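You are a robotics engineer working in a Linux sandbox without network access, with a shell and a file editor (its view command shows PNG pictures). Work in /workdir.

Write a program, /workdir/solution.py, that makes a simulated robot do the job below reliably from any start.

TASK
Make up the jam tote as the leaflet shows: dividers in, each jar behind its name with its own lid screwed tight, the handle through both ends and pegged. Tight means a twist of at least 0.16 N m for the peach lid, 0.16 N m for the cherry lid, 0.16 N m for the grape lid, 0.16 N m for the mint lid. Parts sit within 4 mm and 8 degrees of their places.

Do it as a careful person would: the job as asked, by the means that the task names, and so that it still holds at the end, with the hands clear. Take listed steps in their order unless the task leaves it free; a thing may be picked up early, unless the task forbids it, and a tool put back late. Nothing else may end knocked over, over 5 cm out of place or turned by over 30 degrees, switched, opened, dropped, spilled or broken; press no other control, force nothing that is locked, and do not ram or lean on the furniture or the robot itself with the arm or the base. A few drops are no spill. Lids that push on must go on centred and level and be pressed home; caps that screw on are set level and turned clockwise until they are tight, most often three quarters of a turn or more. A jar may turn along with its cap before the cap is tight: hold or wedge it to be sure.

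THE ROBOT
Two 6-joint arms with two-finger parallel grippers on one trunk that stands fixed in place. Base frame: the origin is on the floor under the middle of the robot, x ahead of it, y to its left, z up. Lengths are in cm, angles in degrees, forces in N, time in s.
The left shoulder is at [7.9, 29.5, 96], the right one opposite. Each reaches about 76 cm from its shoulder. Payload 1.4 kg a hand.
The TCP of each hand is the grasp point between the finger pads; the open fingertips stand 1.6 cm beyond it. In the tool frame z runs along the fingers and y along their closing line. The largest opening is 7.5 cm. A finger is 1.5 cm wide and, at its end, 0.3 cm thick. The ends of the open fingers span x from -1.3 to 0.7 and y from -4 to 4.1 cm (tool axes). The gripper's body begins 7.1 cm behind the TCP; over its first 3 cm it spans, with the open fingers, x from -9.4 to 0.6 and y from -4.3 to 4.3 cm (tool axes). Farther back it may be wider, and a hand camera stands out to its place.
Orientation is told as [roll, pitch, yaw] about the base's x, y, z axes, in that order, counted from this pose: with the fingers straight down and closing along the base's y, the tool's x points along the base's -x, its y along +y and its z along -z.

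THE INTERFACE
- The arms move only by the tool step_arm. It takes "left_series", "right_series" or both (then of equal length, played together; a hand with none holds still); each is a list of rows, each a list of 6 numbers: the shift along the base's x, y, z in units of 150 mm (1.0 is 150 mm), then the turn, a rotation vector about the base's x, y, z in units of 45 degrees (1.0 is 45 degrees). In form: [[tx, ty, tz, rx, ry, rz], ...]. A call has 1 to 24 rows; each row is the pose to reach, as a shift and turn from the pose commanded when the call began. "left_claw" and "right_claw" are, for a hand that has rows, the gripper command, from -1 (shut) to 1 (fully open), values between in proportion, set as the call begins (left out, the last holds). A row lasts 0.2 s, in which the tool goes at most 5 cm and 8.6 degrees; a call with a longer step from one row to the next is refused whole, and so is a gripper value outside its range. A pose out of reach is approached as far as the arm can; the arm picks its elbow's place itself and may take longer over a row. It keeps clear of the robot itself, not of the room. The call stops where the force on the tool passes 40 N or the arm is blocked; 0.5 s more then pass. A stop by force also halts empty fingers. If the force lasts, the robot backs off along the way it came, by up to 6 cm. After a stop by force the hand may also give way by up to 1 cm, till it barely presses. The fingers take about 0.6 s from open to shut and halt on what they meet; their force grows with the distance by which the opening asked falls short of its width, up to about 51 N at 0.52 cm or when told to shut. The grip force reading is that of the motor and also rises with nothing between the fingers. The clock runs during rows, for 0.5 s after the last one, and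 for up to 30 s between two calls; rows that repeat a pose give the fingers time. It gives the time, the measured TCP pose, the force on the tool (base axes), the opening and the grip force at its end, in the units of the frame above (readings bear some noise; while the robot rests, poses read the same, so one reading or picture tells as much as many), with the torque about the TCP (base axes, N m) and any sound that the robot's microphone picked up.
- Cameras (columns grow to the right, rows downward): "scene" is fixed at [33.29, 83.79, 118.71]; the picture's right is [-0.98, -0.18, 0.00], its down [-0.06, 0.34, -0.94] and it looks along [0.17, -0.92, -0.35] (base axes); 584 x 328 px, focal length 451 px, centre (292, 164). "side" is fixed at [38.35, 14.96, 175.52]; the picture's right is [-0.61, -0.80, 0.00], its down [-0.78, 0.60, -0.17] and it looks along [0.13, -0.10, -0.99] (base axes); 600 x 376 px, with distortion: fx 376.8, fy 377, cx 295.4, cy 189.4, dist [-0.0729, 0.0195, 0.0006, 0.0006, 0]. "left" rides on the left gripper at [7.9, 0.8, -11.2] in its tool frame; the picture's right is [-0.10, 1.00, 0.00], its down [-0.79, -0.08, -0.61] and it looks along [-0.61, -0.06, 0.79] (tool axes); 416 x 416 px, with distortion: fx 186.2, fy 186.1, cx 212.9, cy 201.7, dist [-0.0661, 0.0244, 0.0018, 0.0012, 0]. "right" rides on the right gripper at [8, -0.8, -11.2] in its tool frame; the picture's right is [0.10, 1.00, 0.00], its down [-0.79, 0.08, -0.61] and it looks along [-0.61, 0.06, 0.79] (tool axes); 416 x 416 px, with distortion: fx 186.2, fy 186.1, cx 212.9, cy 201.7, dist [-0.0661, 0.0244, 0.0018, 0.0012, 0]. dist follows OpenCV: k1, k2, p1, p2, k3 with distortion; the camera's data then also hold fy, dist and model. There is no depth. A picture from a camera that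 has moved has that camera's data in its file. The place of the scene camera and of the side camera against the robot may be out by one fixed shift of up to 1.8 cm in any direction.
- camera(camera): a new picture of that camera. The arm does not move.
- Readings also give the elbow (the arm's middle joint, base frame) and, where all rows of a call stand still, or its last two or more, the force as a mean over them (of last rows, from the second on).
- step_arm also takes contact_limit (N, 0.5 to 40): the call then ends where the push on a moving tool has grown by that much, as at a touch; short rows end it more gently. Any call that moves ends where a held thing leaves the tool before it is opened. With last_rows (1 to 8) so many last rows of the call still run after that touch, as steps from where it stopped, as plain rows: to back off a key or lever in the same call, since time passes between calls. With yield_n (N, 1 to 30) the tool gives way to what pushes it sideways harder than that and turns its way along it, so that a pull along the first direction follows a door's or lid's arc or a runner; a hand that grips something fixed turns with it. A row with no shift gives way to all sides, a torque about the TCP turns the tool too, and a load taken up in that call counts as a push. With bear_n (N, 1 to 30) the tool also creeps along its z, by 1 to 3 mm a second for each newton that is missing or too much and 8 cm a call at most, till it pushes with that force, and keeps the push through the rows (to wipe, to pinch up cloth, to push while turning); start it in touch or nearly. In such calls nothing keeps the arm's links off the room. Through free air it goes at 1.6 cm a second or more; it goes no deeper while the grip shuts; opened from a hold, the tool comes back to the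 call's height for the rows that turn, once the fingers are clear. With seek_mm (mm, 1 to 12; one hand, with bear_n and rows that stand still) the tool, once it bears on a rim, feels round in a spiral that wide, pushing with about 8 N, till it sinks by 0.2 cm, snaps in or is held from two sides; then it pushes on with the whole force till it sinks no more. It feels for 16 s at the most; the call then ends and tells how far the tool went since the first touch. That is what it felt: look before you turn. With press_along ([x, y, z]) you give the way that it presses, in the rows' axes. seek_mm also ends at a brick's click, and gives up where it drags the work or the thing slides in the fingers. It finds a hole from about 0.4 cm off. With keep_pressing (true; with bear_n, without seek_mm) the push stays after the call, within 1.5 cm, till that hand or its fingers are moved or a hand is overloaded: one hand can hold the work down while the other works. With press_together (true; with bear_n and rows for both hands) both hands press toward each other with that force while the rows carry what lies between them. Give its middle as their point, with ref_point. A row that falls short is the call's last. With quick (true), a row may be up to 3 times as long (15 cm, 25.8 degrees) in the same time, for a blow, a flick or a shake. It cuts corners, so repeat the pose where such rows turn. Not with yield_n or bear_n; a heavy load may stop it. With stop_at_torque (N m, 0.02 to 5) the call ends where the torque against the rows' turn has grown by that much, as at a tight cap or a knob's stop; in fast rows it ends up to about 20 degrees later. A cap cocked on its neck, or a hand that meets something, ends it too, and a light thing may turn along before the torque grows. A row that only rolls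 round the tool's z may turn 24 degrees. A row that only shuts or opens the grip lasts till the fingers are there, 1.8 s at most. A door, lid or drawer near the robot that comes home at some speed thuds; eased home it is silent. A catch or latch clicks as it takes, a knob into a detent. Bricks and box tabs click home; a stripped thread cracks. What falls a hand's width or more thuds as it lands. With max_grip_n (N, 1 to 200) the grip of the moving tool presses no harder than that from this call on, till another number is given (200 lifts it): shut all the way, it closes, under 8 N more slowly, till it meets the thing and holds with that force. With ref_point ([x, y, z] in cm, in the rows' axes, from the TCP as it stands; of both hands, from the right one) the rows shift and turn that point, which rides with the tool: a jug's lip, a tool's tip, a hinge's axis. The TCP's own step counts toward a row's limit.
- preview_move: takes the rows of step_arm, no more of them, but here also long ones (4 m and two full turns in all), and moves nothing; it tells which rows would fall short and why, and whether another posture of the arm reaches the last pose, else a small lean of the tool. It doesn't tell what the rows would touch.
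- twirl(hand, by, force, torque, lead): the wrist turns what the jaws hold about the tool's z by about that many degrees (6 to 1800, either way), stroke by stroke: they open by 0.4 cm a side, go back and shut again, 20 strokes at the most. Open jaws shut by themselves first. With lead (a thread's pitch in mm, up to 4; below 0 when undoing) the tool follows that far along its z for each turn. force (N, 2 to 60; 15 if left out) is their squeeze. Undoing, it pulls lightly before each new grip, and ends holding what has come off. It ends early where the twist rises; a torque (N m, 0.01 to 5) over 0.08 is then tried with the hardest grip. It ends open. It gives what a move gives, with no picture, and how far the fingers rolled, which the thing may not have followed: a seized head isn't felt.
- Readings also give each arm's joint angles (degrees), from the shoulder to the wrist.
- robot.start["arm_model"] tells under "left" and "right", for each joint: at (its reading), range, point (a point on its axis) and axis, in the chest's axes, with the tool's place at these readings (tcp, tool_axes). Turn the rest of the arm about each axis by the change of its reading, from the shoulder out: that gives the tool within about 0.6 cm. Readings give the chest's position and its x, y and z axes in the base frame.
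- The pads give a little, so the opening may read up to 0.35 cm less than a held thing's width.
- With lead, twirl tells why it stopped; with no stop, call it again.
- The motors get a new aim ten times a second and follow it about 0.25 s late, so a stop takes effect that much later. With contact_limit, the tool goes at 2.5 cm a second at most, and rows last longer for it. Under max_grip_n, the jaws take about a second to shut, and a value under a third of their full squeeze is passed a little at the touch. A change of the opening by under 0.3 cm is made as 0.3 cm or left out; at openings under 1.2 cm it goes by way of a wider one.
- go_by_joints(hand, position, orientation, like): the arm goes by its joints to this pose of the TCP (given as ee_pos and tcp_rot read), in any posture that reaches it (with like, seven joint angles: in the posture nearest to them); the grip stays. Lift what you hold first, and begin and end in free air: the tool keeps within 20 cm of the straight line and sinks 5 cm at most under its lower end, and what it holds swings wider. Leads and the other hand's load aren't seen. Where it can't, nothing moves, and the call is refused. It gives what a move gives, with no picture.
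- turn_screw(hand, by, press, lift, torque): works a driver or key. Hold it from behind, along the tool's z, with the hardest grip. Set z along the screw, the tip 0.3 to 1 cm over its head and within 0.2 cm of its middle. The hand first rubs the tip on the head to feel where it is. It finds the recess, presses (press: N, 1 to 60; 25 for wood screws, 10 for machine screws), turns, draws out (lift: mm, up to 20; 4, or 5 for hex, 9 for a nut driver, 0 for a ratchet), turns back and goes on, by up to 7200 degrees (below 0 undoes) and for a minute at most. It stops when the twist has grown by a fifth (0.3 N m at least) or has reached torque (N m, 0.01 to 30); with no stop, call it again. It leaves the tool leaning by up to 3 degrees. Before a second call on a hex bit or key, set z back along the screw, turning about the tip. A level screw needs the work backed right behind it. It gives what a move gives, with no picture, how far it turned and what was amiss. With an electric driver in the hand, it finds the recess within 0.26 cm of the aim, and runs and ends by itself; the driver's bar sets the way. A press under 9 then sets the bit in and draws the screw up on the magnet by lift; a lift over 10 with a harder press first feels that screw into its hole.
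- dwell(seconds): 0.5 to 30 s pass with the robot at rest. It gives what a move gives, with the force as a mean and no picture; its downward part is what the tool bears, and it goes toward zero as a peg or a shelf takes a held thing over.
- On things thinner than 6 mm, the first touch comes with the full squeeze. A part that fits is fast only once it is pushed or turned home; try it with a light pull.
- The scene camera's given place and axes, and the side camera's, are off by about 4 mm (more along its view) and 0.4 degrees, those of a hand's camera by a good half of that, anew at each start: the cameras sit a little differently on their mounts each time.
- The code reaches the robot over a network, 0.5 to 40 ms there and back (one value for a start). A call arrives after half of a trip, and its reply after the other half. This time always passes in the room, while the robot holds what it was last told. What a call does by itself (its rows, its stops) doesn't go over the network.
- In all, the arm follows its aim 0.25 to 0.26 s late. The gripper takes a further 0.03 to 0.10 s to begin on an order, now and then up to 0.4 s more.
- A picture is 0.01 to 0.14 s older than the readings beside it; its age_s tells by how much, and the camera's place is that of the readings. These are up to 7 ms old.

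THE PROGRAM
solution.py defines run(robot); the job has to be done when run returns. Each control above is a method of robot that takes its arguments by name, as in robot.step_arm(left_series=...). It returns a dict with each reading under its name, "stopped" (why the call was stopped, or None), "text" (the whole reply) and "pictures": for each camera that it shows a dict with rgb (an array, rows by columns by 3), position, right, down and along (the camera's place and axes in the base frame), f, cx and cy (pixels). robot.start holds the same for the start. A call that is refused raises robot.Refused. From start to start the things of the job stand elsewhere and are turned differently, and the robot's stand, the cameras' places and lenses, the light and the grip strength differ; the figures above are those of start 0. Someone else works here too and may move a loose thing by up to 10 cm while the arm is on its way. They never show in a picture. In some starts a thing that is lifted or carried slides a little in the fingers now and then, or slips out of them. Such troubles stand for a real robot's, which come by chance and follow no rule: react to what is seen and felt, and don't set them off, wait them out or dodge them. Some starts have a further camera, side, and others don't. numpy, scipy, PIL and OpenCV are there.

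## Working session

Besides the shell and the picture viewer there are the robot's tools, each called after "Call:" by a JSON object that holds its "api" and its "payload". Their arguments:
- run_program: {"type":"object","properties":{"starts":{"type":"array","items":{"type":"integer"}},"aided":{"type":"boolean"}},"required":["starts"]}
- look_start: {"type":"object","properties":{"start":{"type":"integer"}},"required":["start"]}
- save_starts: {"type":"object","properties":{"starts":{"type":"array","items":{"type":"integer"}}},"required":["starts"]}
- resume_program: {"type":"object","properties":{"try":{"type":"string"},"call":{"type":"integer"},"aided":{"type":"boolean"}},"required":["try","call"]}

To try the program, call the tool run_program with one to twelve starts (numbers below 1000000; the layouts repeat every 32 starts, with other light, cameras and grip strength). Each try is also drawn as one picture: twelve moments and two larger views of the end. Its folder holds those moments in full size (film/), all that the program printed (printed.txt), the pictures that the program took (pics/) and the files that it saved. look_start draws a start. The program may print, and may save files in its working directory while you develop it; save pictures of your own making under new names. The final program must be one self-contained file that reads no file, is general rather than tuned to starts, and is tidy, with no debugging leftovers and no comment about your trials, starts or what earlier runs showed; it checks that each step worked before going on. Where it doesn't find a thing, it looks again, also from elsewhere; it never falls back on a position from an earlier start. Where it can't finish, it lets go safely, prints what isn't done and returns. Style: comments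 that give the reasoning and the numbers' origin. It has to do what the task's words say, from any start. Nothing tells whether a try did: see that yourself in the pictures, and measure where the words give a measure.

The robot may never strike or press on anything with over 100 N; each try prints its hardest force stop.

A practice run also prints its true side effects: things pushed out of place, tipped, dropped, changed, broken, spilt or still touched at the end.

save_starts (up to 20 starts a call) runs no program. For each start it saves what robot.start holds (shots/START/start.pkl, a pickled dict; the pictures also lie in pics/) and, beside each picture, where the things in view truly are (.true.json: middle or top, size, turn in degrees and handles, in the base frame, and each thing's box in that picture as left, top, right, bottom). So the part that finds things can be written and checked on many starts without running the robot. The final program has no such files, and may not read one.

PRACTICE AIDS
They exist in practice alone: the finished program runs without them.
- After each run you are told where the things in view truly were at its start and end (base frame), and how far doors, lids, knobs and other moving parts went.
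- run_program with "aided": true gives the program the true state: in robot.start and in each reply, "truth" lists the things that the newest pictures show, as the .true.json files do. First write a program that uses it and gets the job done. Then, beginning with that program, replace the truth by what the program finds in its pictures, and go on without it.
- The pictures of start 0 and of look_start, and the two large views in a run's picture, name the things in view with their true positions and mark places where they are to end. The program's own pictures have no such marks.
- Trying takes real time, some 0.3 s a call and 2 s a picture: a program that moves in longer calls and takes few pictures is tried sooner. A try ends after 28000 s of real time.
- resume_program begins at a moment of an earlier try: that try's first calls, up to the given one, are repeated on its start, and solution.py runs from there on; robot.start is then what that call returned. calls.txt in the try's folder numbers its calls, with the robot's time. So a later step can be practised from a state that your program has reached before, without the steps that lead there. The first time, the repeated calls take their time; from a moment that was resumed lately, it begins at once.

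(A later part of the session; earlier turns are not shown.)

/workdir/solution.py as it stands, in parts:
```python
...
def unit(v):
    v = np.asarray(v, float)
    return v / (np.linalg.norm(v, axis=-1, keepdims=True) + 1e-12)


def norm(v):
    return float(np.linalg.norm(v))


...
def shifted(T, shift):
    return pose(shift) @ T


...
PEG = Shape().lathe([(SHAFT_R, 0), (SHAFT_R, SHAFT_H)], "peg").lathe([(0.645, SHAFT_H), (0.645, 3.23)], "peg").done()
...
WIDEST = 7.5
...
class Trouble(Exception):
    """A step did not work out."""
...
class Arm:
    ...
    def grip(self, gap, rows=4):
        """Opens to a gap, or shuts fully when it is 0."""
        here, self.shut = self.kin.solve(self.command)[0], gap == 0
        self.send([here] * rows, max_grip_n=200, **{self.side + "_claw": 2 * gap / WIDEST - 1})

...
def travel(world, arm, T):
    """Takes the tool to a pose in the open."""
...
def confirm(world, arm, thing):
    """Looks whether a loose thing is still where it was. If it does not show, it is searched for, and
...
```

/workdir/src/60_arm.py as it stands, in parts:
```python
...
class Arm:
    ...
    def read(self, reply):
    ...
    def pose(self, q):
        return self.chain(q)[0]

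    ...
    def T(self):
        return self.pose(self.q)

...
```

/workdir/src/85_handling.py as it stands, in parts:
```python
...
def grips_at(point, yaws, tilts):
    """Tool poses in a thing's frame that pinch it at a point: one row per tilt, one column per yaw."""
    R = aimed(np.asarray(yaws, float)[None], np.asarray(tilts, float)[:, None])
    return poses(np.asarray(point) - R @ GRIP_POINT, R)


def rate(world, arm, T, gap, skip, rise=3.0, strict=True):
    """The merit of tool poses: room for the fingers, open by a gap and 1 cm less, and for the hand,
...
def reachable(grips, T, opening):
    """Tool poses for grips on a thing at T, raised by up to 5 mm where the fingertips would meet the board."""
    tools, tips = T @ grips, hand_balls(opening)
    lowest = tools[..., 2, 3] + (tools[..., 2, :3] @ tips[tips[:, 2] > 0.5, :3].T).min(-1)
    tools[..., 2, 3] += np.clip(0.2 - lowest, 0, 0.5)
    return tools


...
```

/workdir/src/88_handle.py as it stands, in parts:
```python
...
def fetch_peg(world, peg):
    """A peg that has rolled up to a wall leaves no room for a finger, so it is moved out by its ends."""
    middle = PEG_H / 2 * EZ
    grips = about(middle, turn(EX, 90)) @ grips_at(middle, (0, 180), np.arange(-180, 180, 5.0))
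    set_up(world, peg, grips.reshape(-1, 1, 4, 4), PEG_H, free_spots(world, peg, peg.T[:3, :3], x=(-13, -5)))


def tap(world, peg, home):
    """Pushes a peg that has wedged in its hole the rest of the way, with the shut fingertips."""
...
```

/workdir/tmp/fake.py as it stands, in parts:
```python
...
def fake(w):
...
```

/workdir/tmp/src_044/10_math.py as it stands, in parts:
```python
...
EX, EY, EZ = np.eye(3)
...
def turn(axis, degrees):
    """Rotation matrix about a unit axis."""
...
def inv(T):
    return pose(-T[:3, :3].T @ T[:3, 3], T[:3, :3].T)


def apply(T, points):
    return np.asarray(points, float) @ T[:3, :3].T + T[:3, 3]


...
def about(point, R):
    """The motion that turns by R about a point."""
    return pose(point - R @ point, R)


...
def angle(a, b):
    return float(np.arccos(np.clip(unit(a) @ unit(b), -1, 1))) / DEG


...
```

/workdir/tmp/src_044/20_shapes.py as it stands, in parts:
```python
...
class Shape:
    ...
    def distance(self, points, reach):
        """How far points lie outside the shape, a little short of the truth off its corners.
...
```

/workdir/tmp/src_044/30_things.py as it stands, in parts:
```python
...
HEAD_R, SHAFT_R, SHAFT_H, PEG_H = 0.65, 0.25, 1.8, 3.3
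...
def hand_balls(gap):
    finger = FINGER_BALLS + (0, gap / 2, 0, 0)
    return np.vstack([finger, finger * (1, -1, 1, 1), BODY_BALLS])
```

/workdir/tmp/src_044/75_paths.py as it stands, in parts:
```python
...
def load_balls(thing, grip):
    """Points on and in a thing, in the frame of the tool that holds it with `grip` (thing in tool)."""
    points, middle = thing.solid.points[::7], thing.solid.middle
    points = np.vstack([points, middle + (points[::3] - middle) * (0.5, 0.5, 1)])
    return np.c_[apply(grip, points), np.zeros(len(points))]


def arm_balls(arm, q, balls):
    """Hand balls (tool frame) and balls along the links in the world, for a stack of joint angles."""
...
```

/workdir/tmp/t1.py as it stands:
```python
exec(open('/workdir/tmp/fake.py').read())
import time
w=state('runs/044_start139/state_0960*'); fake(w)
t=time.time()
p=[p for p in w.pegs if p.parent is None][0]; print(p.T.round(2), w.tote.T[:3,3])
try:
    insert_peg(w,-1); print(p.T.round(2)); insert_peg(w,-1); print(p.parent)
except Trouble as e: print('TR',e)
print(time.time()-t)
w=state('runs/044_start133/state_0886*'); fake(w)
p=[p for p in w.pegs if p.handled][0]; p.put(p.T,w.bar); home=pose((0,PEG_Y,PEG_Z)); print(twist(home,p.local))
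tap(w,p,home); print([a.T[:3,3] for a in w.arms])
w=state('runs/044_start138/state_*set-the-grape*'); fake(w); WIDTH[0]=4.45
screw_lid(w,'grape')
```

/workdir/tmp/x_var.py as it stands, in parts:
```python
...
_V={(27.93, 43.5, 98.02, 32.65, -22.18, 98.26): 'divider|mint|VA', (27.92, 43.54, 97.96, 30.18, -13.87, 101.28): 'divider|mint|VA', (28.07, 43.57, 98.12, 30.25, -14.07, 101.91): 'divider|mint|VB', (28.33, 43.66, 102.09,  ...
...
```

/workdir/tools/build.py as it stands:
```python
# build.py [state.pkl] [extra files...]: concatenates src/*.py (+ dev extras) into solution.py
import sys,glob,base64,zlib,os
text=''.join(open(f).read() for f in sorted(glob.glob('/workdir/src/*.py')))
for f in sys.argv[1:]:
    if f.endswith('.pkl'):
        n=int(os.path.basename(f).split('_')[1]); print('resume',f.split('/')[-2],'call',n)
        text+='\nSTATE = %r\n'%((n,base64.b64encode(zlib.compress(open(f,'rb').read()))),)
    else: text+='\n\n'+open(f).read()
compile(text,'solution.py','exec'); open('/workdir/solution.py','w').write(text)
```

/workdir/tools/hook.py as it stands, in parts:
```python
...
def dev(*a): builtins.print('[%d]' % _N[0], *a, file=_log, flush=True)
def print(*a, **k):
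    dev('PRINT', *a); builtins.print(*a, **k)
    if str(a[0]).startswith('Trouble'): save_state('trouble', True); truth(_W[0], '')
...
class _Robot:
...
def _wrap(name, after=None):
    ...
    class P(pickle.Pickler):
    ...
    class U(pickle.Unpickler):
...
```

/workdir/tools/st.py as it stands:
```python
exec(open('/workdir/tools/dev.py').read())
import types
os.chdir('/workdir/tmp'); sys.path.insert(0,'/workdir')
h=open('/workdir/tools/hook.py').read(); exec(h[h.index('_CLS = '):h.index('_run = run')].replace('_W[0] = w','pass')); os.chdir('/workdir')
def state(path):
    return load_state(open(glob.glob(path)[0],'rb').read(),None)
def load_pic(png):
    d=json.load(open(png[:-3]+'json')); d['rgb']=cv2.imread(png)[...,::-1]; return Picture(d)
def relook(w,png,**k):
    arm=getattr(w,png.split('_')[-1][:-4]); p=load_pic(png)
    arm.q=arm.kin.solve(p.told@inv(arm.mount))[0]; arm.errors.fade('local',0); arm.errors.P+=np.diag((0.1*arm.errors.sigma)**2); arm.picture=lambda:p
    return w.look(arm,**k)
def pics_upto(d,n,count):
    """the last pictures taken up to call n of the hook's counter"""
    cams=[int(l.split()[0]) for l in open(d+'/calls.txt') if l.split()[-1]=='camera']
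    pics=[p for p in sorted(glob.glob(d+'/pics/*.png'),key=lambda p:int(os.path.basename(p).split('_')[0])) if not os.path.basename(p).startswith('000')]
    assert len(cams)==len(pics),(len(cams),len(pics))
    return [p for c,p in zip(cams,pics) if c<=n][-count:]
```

View /workdir/tmp/m.jpg

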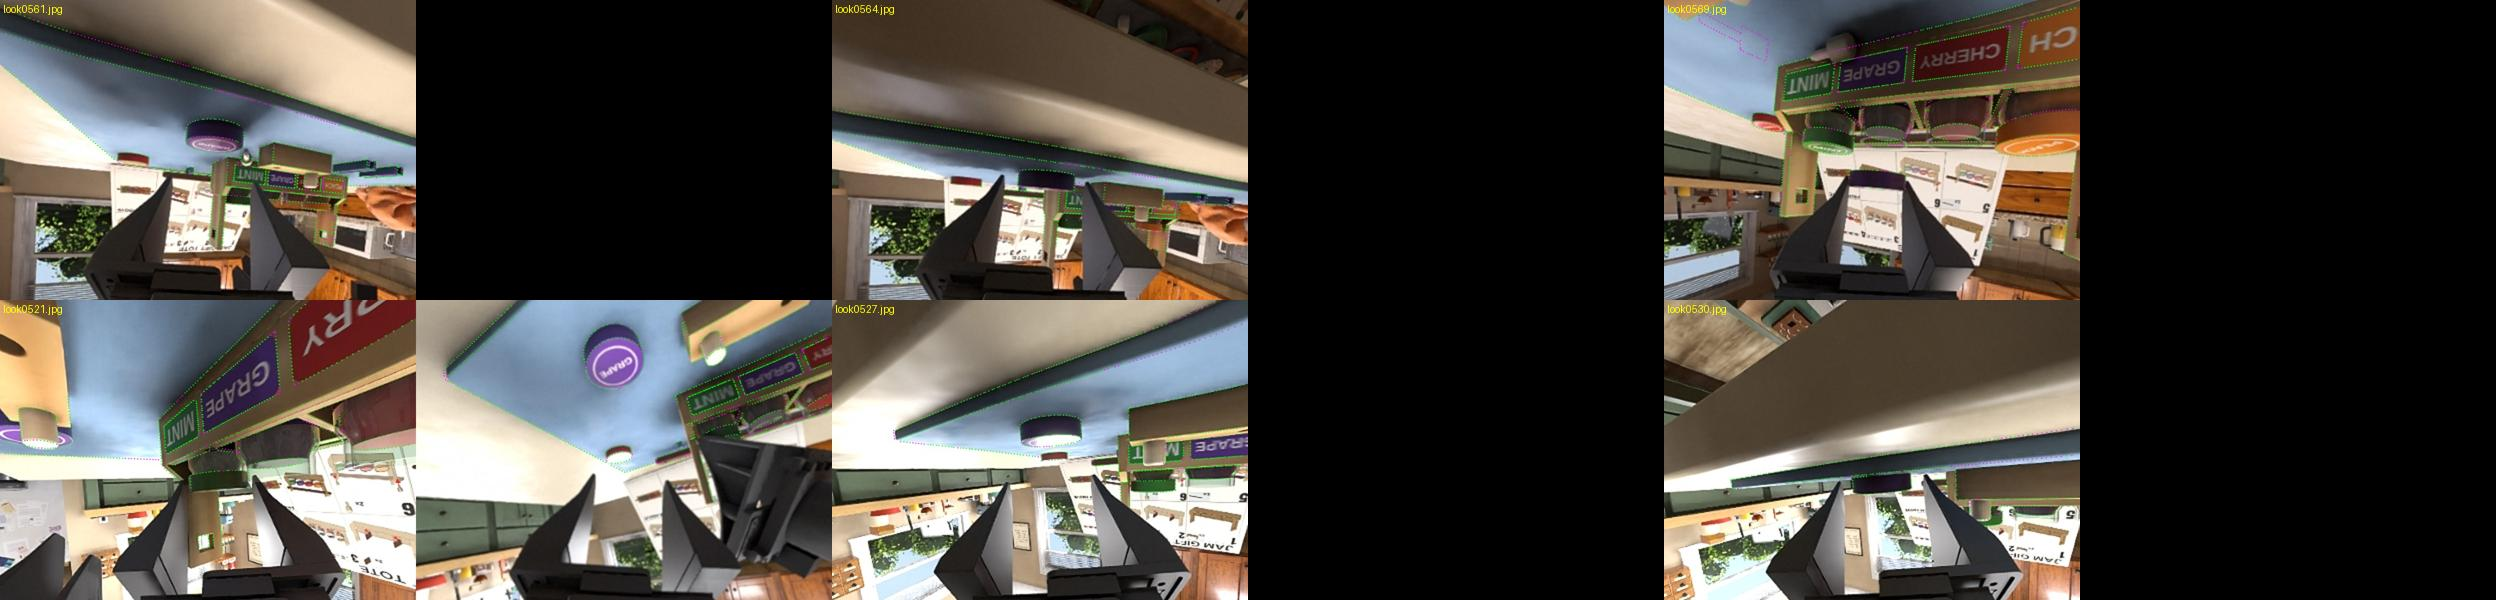

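```bash
cd /workdir; python3 - <<'EOF'
exec(open('/workdir/tools/st.py').read())
w=state('runs/044_start139/state_0557*'); a=w.right
peg=[p for p in w.pegs if abs(p.T[2,2])<0.7][0]; lid=w.lids['grape']; print(lid.T[:3,3], peg.T[:3,3], apply(peg.T,PEG_H*EZ))
q0=np.array([15.9,-62.8,135.3,-37.9,0.4,0.6]); q1=np.array([36.8,-43,65.8,34,45.7,47.8]); qg=q0-np.array([0,-4.43,0.19,4.22,0,0])
local=inv(a.pose(qg))@lid.T
balls=np.vstack([hand_balls(4.4),load_balls(lid,local)])
for u in np.linspace(0,0.6,13):
    q=q0+u*(q1-q0); P,r=arm_balls(a,q,balls); d=peg.solid.distance(apply(inv(peg.T),P[0]),np.full(len(r),9))-r
    print('%.2f'%u,a.pose(q)[:3,3].round(1),'lid',(a.pose(q)@local)[:3,3].round(1),'peg %.2f'%d.min(),d.argmin(),len(r),'low %.2f'%(P[0][-14-len(load_balls(lid,local)):-14,2].min()))
EOF
sed -n '566,570p' runs/044_start139/calls.txt; ls runs/044_start139/
```

```text
[-11.49 -14.99  -0.02] [ -8.4  -10.54   0.66] [-5.52 -8.92  0.65]
0.00 [-12.4 -15.3   3.3] lid [-11.5 -15.    1.5] peg 3.16 220 278 low 1.45
0.05 [-11.4 -14.8   3.1] lid [-10.5 -14.5   1.3] peg 2.12 221 278 low 1.22
0.10 [-10.5 -14.2   3. ] lid [ -9.6 -13.9   1.1] peg 1.24 221 278 low 1.04
0.15 [ -9.6 -13.6   2.9] lid [ -8.7 -13.3   1.1] peg 0.43 222 278 low 0.92
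0.20 [ -8.7 -13.    2.9] lid [ -7.9 -12.7   1. ] peg 0.19 223 278 low 0.87
0.25 [ -7.9 -12.3   3. ] lid [ -7.1 -12.1   1.1] peg -0.06 222 278 low 0.88
0.30 [ -7.1 -11.7   3.1] lid [ -6.3 -11.5   1.2] peg -0.07 222 278 low 0.95
0.35 [ -6.4 -11.    3.2] lid [ -5.6 -10.8   1.3] peg 0.18 223 278 low 1.08
0.40 [ -5.7 -10.3   3.4] lid [ -4.9 -10.1   1.5] peg 0.34 254 278 low 1.27
0.45 [-5.  -9.6  3.7] lid [-4.3 -9.5  1.8] peg 0.69 255 278 low 1.52
0.50 [-4.4 -8.8  4. ] lid [-3.7 -8.8  2.1] peg 1.05 228 278 low 1.84
0.55 [-3.9 -8.1  4.4] lid [-3.2 -8.1  2.5] peg 1.42 229 278 low 2.21
0.60 [-3.4 -7.4  4.8] lid [-2.6 -7.4  2.9] peg 2.09 229 278 low 2.64
566 899.8 s step_arm
567 904.9 s step_arm
568 910.7 s step_arm
569 910.7 s camera
570 917.0 s step_arm
calls.txt
dev.txt
film
film.png
look0007.jpg
look0009.jpg
look0010.jpg
look0012.jpg
look0015.jpg
look0018.jpg
look0023.jpg
look0027.jpg
look0040.jpg
look0045.jpg
look0048.jpg
look0053.jpg
look0057.jpg
look0067.jpg
look0075.jpg
look0087.jpg
look0095.jpg
look0098.jpg
look0101.jpg
look0107.jpg
look0113.jpg
look0117.jpg
look0125.jpg
look0128.jpg
look0131.jpg
look0138.jpg
look0142.jpg
look0153.jpg
look0156.jpg
look0159.jpg
look0163.jpg
look0167.jpg
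look0177.jpg
look0182.jpg
look0185.jpg
look0190.jpg
look0196.jpg
look0204.jpg
look0207.jpg
look0210.jpg
look0217.jpg
look0221.jpg
look0230.jpg
look0232.jpg
look0234.jpg
look0238.jpg
look0244.jpg
look0252.jpg
look0260.jpg
look0268.jpg
look0274.jpg
look0280.jpg
look0286.jpg
look0292.jpg
look0298.jpg
look0306.jpg
look0312.jpg
look0318.jpg
look0326.jpg
look0332.jpg
look0338.jpg
look0344.jpg
look0347.jpg
look0351.jpg
look0354.jpg
look0358.jpg
look0361.jpg
look0367.jpg
look0370.jpg
look0374.jpg
look0379.jpg
look0382.jpg
look0389.jpg
look0395.jpg
look0404.jpg
look0409.jpg
look0412.jpg
look0418.jpg
look0426.jpg
look0434.jpg
look0440.jpg
look0446.jpg
look0452.jpg
look0458.jpg
look0464.jpg
look0470.jpg
look0476.jpg
look0484.jpg
look0490.jpg
look0496.jpg
look0502.jpg
look0508.jpg
look0514.jpg
look0521.jpg
look0528.jpg
look0535.jpg
look0542.jpg
look0549.jpg
look0552.jpg
look0556.jpg
look0561.jpg
look0564.jpg
look0569.jpg
look0574.jpg
look0588.jpg
look0592.jpg
look0593.jpg
look0595.jpg
look0596.jpg
look0599.jpg
look0601.jpg
look0605.jpg
look0607.jpg
look0609.jpg
look0612.jpg
look0615.jpg
look0619.jpg
look0625.jpg
look0633.jpg
look0641.jpg
look0649.jpg
look0657.jpg
look0663.jpg
look0671.jpg
look0678.jpg
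look0685.jpg
look0692.jpg
look0699.jpg
look0708.jpg
look0713.jpg
look0716.jpg
look0721.jpg
look0725.jpg
look0734.jpg
look0736.jpg
look0740.jpg
look0745.jpg
look0751.jpg
look0757.jpg
look0765.jpg
look0773.jpg
look0779.jpg
look0785.jpg
look0793.jpg
look0799.jpg
look0805.jpg
look0811.jpg
look0817.jpg
look0823.jpg
look0829.jpg
look0832.jpg
look0836.jpg
look0839.jpg
look0843.jpg
look0846.jpg
look0850.jpg
look0853.jpg
look0857.jpg
look0862.jpg
look0864.jpg
look0870.jpg
look0878.jpg
look0881.jpg
look0885.jpg
look0889.jpg
look0893.jpg
look0896.jpg
look0904.jpg
look0907.jpg
look0910.jpg
look0914.jpg
look0918.jpg
look0921.jpg
look0926.jpg
look0931.jpg
look0937.jpg
look0941.jpg
look0944.jpg
look0946.jpg
look0949.jpg
look0951.jpg
look0953.jpg
look0956.jpg
look0960.jpg
look0962.jpg
look0963.jpg
look0964.jpg
look0965.jpg
look0966.jpg
moves.txt
pics
printed.txt
solution.py
state_0040_put-the-left-divider-in.pkl
state_0095_put-the-right-divider-in.pkl
state_0125_put-the-peach-jar-behind-its-name.pkl
state_0153_put-the-mint-jar-behind-its-name.pkl
state_0177_put-the-grape-jar-behind-its-name.pkl
state_0204_put-the-cherry-jar-behind-its-name.pkl
state_0230_set-the-peach-lid-on.pkl
state_0375_screw-the-peach-lid-tight.pkl
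state_0404_set-the-mint-lid-on.pkl
state_0557_screw-the-mint-lid-tight.pkl
state_0588_set-the-grape-lid-on.pkl
state_0709_screw-the-grape-lid-tight.pkl
state_0734_set-the-cherry-lid-on.pkl
state_0858_screw-the-cherry-lid-tight.pkl
state_0914_put-the-handle-through-both-ends.pkl
state_0941_peg-the-handles-left-end.pkl
state_0960_trouble.pkl
state_0962_trouble.pkl
state_0963_trouble.pkl
state_0964_trouble.pkl
state_0965_trouble.pkl
state_0966_trouble.pkl
state_0968_end.pkl
```

```bash
cd /workdir; cat > tmp/t2.py <<'EOF'
exec(open('/workdir/tmp/fake.py').read())
w=state('runs/044_start139/state_0960*')
peg=[p for p in w.pegs if p.parent is None][0]
middle = PEG_H / 2 * EZ
g0 = (about(middle, turn(EX, 90)) @ grips_at(middle, (0, 180), np.arange(-180, 180, 2.5))).reshape(-1,4,4)
for y in (-4.5,0,4,8):
  T=peg.T.copy(); T[1,3]+=y+4.5
  for back in (0,0.25,0.45):
   for side in (0,-0.3):
    g=g0@pose((side,0,-back)); tools=reachable(g,T,5.1)
    out=[]
    for a in w.arms:
        for strict in (True,False):
            m=rate(w,a,tools,5.1,[peg],strict=strict); i=m.argmax()
            out.append('%s %d %.1f t%.0f'%(a.side[0],(m>-np.inf).sum(),m[i],angle(tools[i][:3,2],-EZ)))
    print(y,back,side,out)
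EOF
OMP_NUM_THREADS=1 python3 tmp/t2.py
```

```text
-4.5 0 0 ['l 0 -inf t0', 'l 0 -inf t0', 'r 0 -inf t0', 'r 0 -inf t0']
-4.5 0 -0.3 ['l 0 -inf t0', 'l 0 -inf t0', 'r 0 -inf t0', 'r 0 -inf t0']
-4.5 0.25 0 ['l 0 -inf t0', 'l 5 0.2 t48', 'r 0 -inf t0', 'r 5 0.5 t45']
-4.5 0.25 -0.3 ['l 0 -inf t0', 'l 0 -inf t0', 'r 0 -inf t0', 'r 0 -inf t0']
-4.5 0.45 0 ['l 4 0.9 t45', 'l 6 0.9 t45', 'r 4 1.2 t45', 'r 6 1.2 t45']
-4.5 0.45 -0.3 ['l 0 -inf t0', 'l 4 -0.5 t50', 'r 0 -inf t0', 'r 4 -0.4 t50']
0 0 0 ['l 0 -inf t0', 'l 0 -inf t0', 'r 0 -inf t0', 'r 0 -inf t0']
0 0 -0.3 ['l 0 -inf t0', 'l 0 -inf t0', 'r 0 -inf t0', 'r 0 -inf t0']
0 0.25 0 ['l 0 -inf t0', 'l 5 0.6 t45', 'r 0 -inf t0', 'r 5 0.7 t45']
0 0.25 -0.3 ['l 0 -inf t0', 'l 0 -inf t0', 'r 0 -inf t0', 'r 0 -inf t0']
0 0.45 0 ['l 4 1.3 t45', 'l 6 1.3 t45', 'r 4 1.3 t45', 'r 6 1.3 t45']
0 0.45 -0.3 ['l 0 -inf t0', 'l 4 -0.2 t48', 'r 0 -inf t0', 'r 4 -0.2 t48']
4 0 0 ['l 0 -inf t0', 'l 0 -inf t0', 'r 0 -inf t0', 'r 0 -inf t0']
4 0 -0.3 ['l 0 -inf t0', 'l 0 -inf t0', 'r 0 -inf t0', 'r 0 -inf t0']
4 0.25 0 ['l 0 -inf t0', 'l 5 0.7 t45', 'r 0 -inf t0', 'r 5 0.7 t45']
4 0.25 -0.3 ['l 0 -inf t0', 'l 0 -inf t0', 'r 0 -inf t0', 'r 0 -inf t0']
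4 0.45 0 ['l 4 1.3 t45', 'l 6 1.3 t45', 'r 4 1.3 t45', 'r 6 1.3 t45']
4 0.45 -0.3 ['l 0 -inf t0', 'l 4 -0.0 t48', 'r 0 -inf t0', 'r 4 -0.0 t48']
8 0 0 ['l 0 -inf t0', 'l 0 -inf t0', 'r 0 -inf t0', 'r 0 -inf t0']
8 0 -0.3 ['l 0 -inf t0', 'l 0 -inf t0', 'r 0 -inf t0', 'r 0 -inf t0']
8 0.25 0 ['l 0 -inf t0', 'l 5 0.6 t48', 'r 0 -inf t0', 'r 5 0.6 t48']
8 0.25 -0.3 ['l 0 -inf t0', 'l 0 -inf t0', 'r 0 -inf t0', 'r 0 -inf t0']
8 0.45 0 ['l 4 1.2 t48', 'l 5 1.2 t48', 'r 4 1.2 t48', 'r 5 1.2 t48']
8 0.45 -0.3 ['l 0 -inf t0', 'l 5 0.1 t48', 'r 0 -inf t0', 'r 5 0.1 t48']
```

```bash
cd /workdir; sed -i 's|    grips = about(middle, turn(EX, 90)) @ grips_at(middle, (0, 180), np.arange(-180, 180, 5.0))|    grips = about(middle, turn(EX, 90)) @ grips_at(middle, (0, 180), np.arange(-180, 180, 2.5)) @ pose(-0.35 * EZ)|' src/88_handle.py; for f in $(grep -l "left the tool\|slipped" runs/*/dev.txt); do echo "== $f"; grep -B2 -A4 "left the tool" $f | grep -v "STATE\|PRINT" | python3 -c "
import sys,re
for l in sys.stdin:
    if 'TRUTH' in l: continue
    print('  ',l.strip()[:150])" | head -7; done 2>&1 | head -90; grep -c "" /dev/null; ls runs | wc -l
```

```text
== runs/032_start14/dev.txt
   [19] settle calls 2 0.1s (True, array([ 0.04,  0.02,  0.04, -0.22, -0.16, -0.2 ]))
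   [21] pick calls 9 1.3s right handle gap 1.71
   [22] STOPPED stopped in row 7 (right hand): the held thing left the tool; the commanded pose is now the measured one
   [22] travel TROUBLE the move with the handle went wrong: stopped in row 7 (right hand): the held thing left the tool; the commanded pose is now the me
   [23] travel calls 1 0.0s left at [-25.2  32.   26.2] course -10 tilt 15 q [  6. -98.  92.  83.   4.  15.] err [0.08 0.08 0.63]
   [25] travel TROUBLE the move with the handle went wrong: it slipped out
   [30] travel calls 2 0.2s right at [-0.38 -3.65 12.56] course 40 tilt 52 q [ 23. -48.  71.  20. -22.  -1.] err [-0.   -0.09  0.03]
== runs/033_start9/dev.txt
   [80] settle calls 0 0.0s (True, array([ 0.15, -0.04, -0.06, -0.14,  0.12, -0.2 ]))
   [83] pick calls 9 1.3s left peach jar gap 3.91
   [84] STOPPED stopped in row 11 (left hand): the held thing left the tool; the commanded pose is now the measured one
   [84] TEXT ['heard: thud']
   [84] travel TROUBLE the move with the peach jar went wrong: stopped in row 11 (left hand): the held thing left the tool; the commanded pose is now the
   [85] travel calls 1 0.2s right at [-24.4 -27.2  26.2] course 10 tilt 15 q [ -2. -95.  92.  82.  -2. -12.] err [0.43 0.08 1.69]
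   [87] travel TROUBLE the move with the peach jar went wrong: it slipped out
== runs/039_start113/dev.txt
   [164] settle calls 0 0.0s (True, array([ 0.07, -0.18, -0.04, -0.08, -0.24, -0.34]))
   [166] pick calls 8 2.4s left grape jar gap 3.77
   [167] STOPPED stopped in row 6 (left hand): the held thing left the tool; the commanded pose is now the measured one
   [167] travel TROUBLE the grape jar slipped out
== runs/039_start116/dev.txt
   [63] travel calls 1 0.0s right at [ -8.56 -20.01   8.71] course -24 tilt 39 q [ 23. -54.  77.  61.  42.  36.] err [ 3.03  4.37 -2.1 ]
   [64] look FAILED
   [65] STOPPED stopped in row 4 (right hand): the held thing left the tool; the commanded pose is now the measured one
   [65] travel TROUBLE the right arm was stopped: stopped in row 4 (right hand): the held thing left the tool; the commanded pose is now the measured one
   [65] pick TROUBLE the right arm was stopped: stopped in row 4 (right hand): the held thing left the tool; the commanded pose is now the measured one
   [67] STOPPED stopped in row 16 (right hand): the arm was blocked (hand on something outside); the commanded pose is now the measured one
   [69] STOPPED stopped in row 15 (right hand): the arm was blocked; the commanded pose is now the measured one
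== runs/040_start15/dev.txt
   [99] look True 0.1s r 0.59/259 [-0.02 -0.   -0.01] | peach jar 0.51/59 [ 0.02  0.    0.   -0.02 -0.    0.  ]
   [101] settle calls 2 0.0s (True, array([ 0.03,  0.06,  0.12, -0.  ,  0.06,  0.5 ]))
   [103] STOPPED stopped in row 6 (right hand): the held thing left the tool; the commanded pose is now the measured one
   [103] pick TROUBLE the peach jar slipped out
== runs/043_start7/dev.txt
   [18] look True 0.3s l 0.71/1110 [-0.04  0.04 -0.07] | divider 0.61/34 [ 0.01  0.01 -0.   -0.    0.    0.  ]
   [18] settle calls 0 0.0s (True, array([ 0.04, -0.12, -0.08, -0.21, -0.43, -0.2 ]))
   [21] STOPPED stopped in row 5 (left hand): the held thing left the tool; the commanded pose is now the measured one
   [21] pick TROUBLE the divider slipped out
== runs/044_start128/dev.txt
   [749] settle calls 4 0.0s (True, array([-0.08, -0.  , -0.04,  0.38,  0.26,  0.1 ]))
   [751] pick calls 13 1.9s right handle gap 1.73
   [752] STOPPED stopped in row 7 (right hand): the held thing left the tool; the commanded pose is now the measured one
   [752] travel TROUBLE the handle slipped out
== runs/044_start145/dev.txt
   [50] look True 0.2s r 0.69/1205 [0.08 0.05 0.07] | divider 0.48/37 [ 0.04 -0.01  0.   -0.    0.01  0.03]
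   [52] settle calls 2 0.0s (True, array([-0.09, -0.  , -0.  ,  0.25, -0.01, -0.09]))
   [55] STOPPED stopped in row 5 (right hand): the held thing left the tool; the commanded pose is now the measured one
   [55] pick TROUBLE the divider slipped out
0
149
```

```bash
cd /workdir; cat tools/variant.py; cat tmp/x_var.py
```

```text
# variant.py "start:regex" ... -> tmp/x_var.py, which limits to_do() to matching steps for those starts (0..31)
import sys,pickle
V={}
for a in sys.argv[1:]:
    ss,r=a.split(':',1)
    for s in ss.split(','):
        st=pickle.load(open(f'/workdir/shots/{s}/start.pkl','rb')); V[tuple(list(st['left_ee_pos'])+list(st['right_ee_pos']))]=r
open('/workdir/tmp/x_var.py','w').write('''import re
_V=%r
_to_do=to_do
def to_do(world):
    st=world.robot.start; k=np.r_[st['left_ee_pos'],st['right_ee_pos']]
    r=_V[min(_V,key=lambda v: norm(k-v))]
    return [s for s in _to_do(world) if re.search(r,s[0])]
'''%V)
import re
_V={(27.93, 43.5, 98.02, 32.65, -22.18, 98.26): 'divider|mint|VA', (27.92, 43.54, 97.96, 30.18, -13.87, 101.28): 'divider|mint|VA', (28.07, 43.57, 98.12, 30.25, -14.07, 101.91): 'divider|mint|VB', (28.33, 43.66, 102.09, 27.55, -18.88, 102.22): 'divider|mint|VB', (27.96, 43.6, 98.08, 32.09, -22.8, 98.23): 'divider|mint|VC', (27.9, 44.04, 98.01, 24.54, -48.58, 102.0): 'divider|mint|VC', (27.88, 43.34, 98.1, 24.34, -48.67, 98.03): 'divider|peach|VA', (27.7, 43.57, 98.1, 27.99, -18.05, 103.11): 'divider|peach|VB', (26.63, 45.34, 97.9, 25.65, -46.93, 100.09): 'divider|mint|VA'}
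_to_do=to_do
def to_do(world):
    st=world.robot.start; k=np.r_[st['left_ee_pos'],st['right_ee_pos']]
    r=_V[min(_V,key=lambda v: norm(k-v))]
    return [s for s in _to_do(world) if re.search(r,s[0])]
```

```bash
cd /workdir
cat > tools/scen.py <<'EOF'
# practice scenarios: mishaps made on purpose, named in the variant's regex
def _spec(world):
    st = world.robot.start; k = np.r_[st['left_ee_pos'], st['right_ee_pos']]
    return _V[min(_V, key=lambda v: norm(k - v))]
_DONE = set(); _best_turn = best_turn
def best_turn(world, arm, *a):
    thing = arm.held
    for kind, name in re.findall(r'(DROP|TIP|FLIP)=([\w ]+)', _spec(world)):
        if name in thing.name and id(thing) not in _DONE:
            _DONE.add(id(thing)); rng = np.random.default_rng(int(1000 * abs(arm.T[0, 3])))
            way = np.r_[rng.uniform(1.5, 4), -np.sign(thing.T[1, 3]) * rng.uniform(0, 3), 2.5]
            T = shifted(arm.T, way)
            if kind != 'DROP' or 1:
                axis = arm.T[:3, 1] if kind != 'DROP' else unit(np.cross(arm.T[:3, 1], EZ))
                options = [about(T[:3, 3], turn(axis, k * (25 if kind == 'DROP' else 50))) @ shifted(T, 2 * EZ * (kind != 'DROP')) for k in (1, -1)]
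                T = max(options, key=lambda U: rate(world, arm, U[None], arm.gap, [], strict=False)[0])
            travel(world, arm, T); dev('SCEN drop at', thing.T[:3, 3], angle(thing.T[:3, 2], EZ))
            held, arm.held = arm.held, None; arm.grip(min(arm.gap + 2, WIDEST)); arm.held = held
            raise Trouble('(practice) dropped the ' + thing.name)
    return _best_turn(world, arm, *a)
_measure = measure
def measure(world, thing, goal, arm):
    m = _measure(world, thing, goal, arm)
    if 'TAP' in _spec(world) and thing.shape is PEG and ('t', id(thing)) not in _DONE:
        _DONE.add(('t', id(thing))); return m + 0.5 * EZ
    return m
for _n in ('tap', 'fetch_peg', 'stand_up', 'perch_bar'): _wrap(_n)
EOF
python3 tools/variant.py "10:divider|grape" "12:divider|grape|mint" "1,2:divider|mint" "0,15,6:divider|DROP=divider" "3:divider|peach jar|TIP=peach" "7:divider|grape jar|TIP=grape" "17:divider|mint jar|TIP=mint" "9,11:handle|TAP" && python3 tools/build.py tools/hook.py tmp/x_var.py tools/scen.py && python3 -c "
import solution" && rm -f dev.txt moves.txt; OMP_NUM_THREADS=1 python3 tmp/t1.py 2>&1 | sed -n 5,32p | cut -c1-150
```

```text
[[ -0.95  -0.    -0.32  -5.1 ]
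 [ -0.32   0.     0.95 -12.53]
 [ -0.     1.    -0.     0.65]
 [  0.     0.     0.     1.  ]]
dipped [-0.12 -0.07  0.1  -0.61  1.07  0.  ] 0.75
sits [-0.08 -0.37 -0.  ]
dipped [-0.12 -0.07  0.1  -0.61  1.07  0.  ] 0.75
sits [-0.08 -0.37 -0.  ]
TR the peg does not go home
6.798811674118042
[-0.   -0.01  0.33 -0.01  0.01  0.  ]
[array([-23. ,  36. ,  26.2]), array([-1.17, 11.48, 19.94])]
turner grape right 25 92.5 35.0 
stroke total 57 + 0 z 4.54 [ 0.02 -0.01] 26 (0.7, 100) 
stroke total 115 + 0 z 4.49 [ 0.01 -0.01] 26 (0.7, 100) 
stroke total 172 + 0 z 4.43 [ 0.01 -0.01] 26 (0.7, 100) 
stroke total 230 + 0 z 4.37 [ 0.01 -0.01] 26 (0.7, 100) 
stroke total 287 + 0 z 4.31 [ 0.01 -0.01] 26 (0.7, 100) 
stroke total 300 + 0 z 4.30 [ 0.01 -0.01] 26 (0.7, 100) 
stroke total 300 + 26 z 4.30 [ 0.01 -0.01] 26.0 (0.7, 100) 
stroke total 300 + 52 z 4.30 [ 0.01 -0.01] 26.0 (0.7, 100) 
stroke total 300 + 78 z 4.30 [ 0.01 -0.01] 26.0 (0.7, 100) 
stroke total 300 + 104 z 4.30 [ 0.01 -0.01] 26.0 (0.7, 100) 
centred [0. 0.] [ 0.01 -0.01] (0.7, 100) 
down 4.299999999996156 [ 0.01 -0.01] (0.7, 100) 
```

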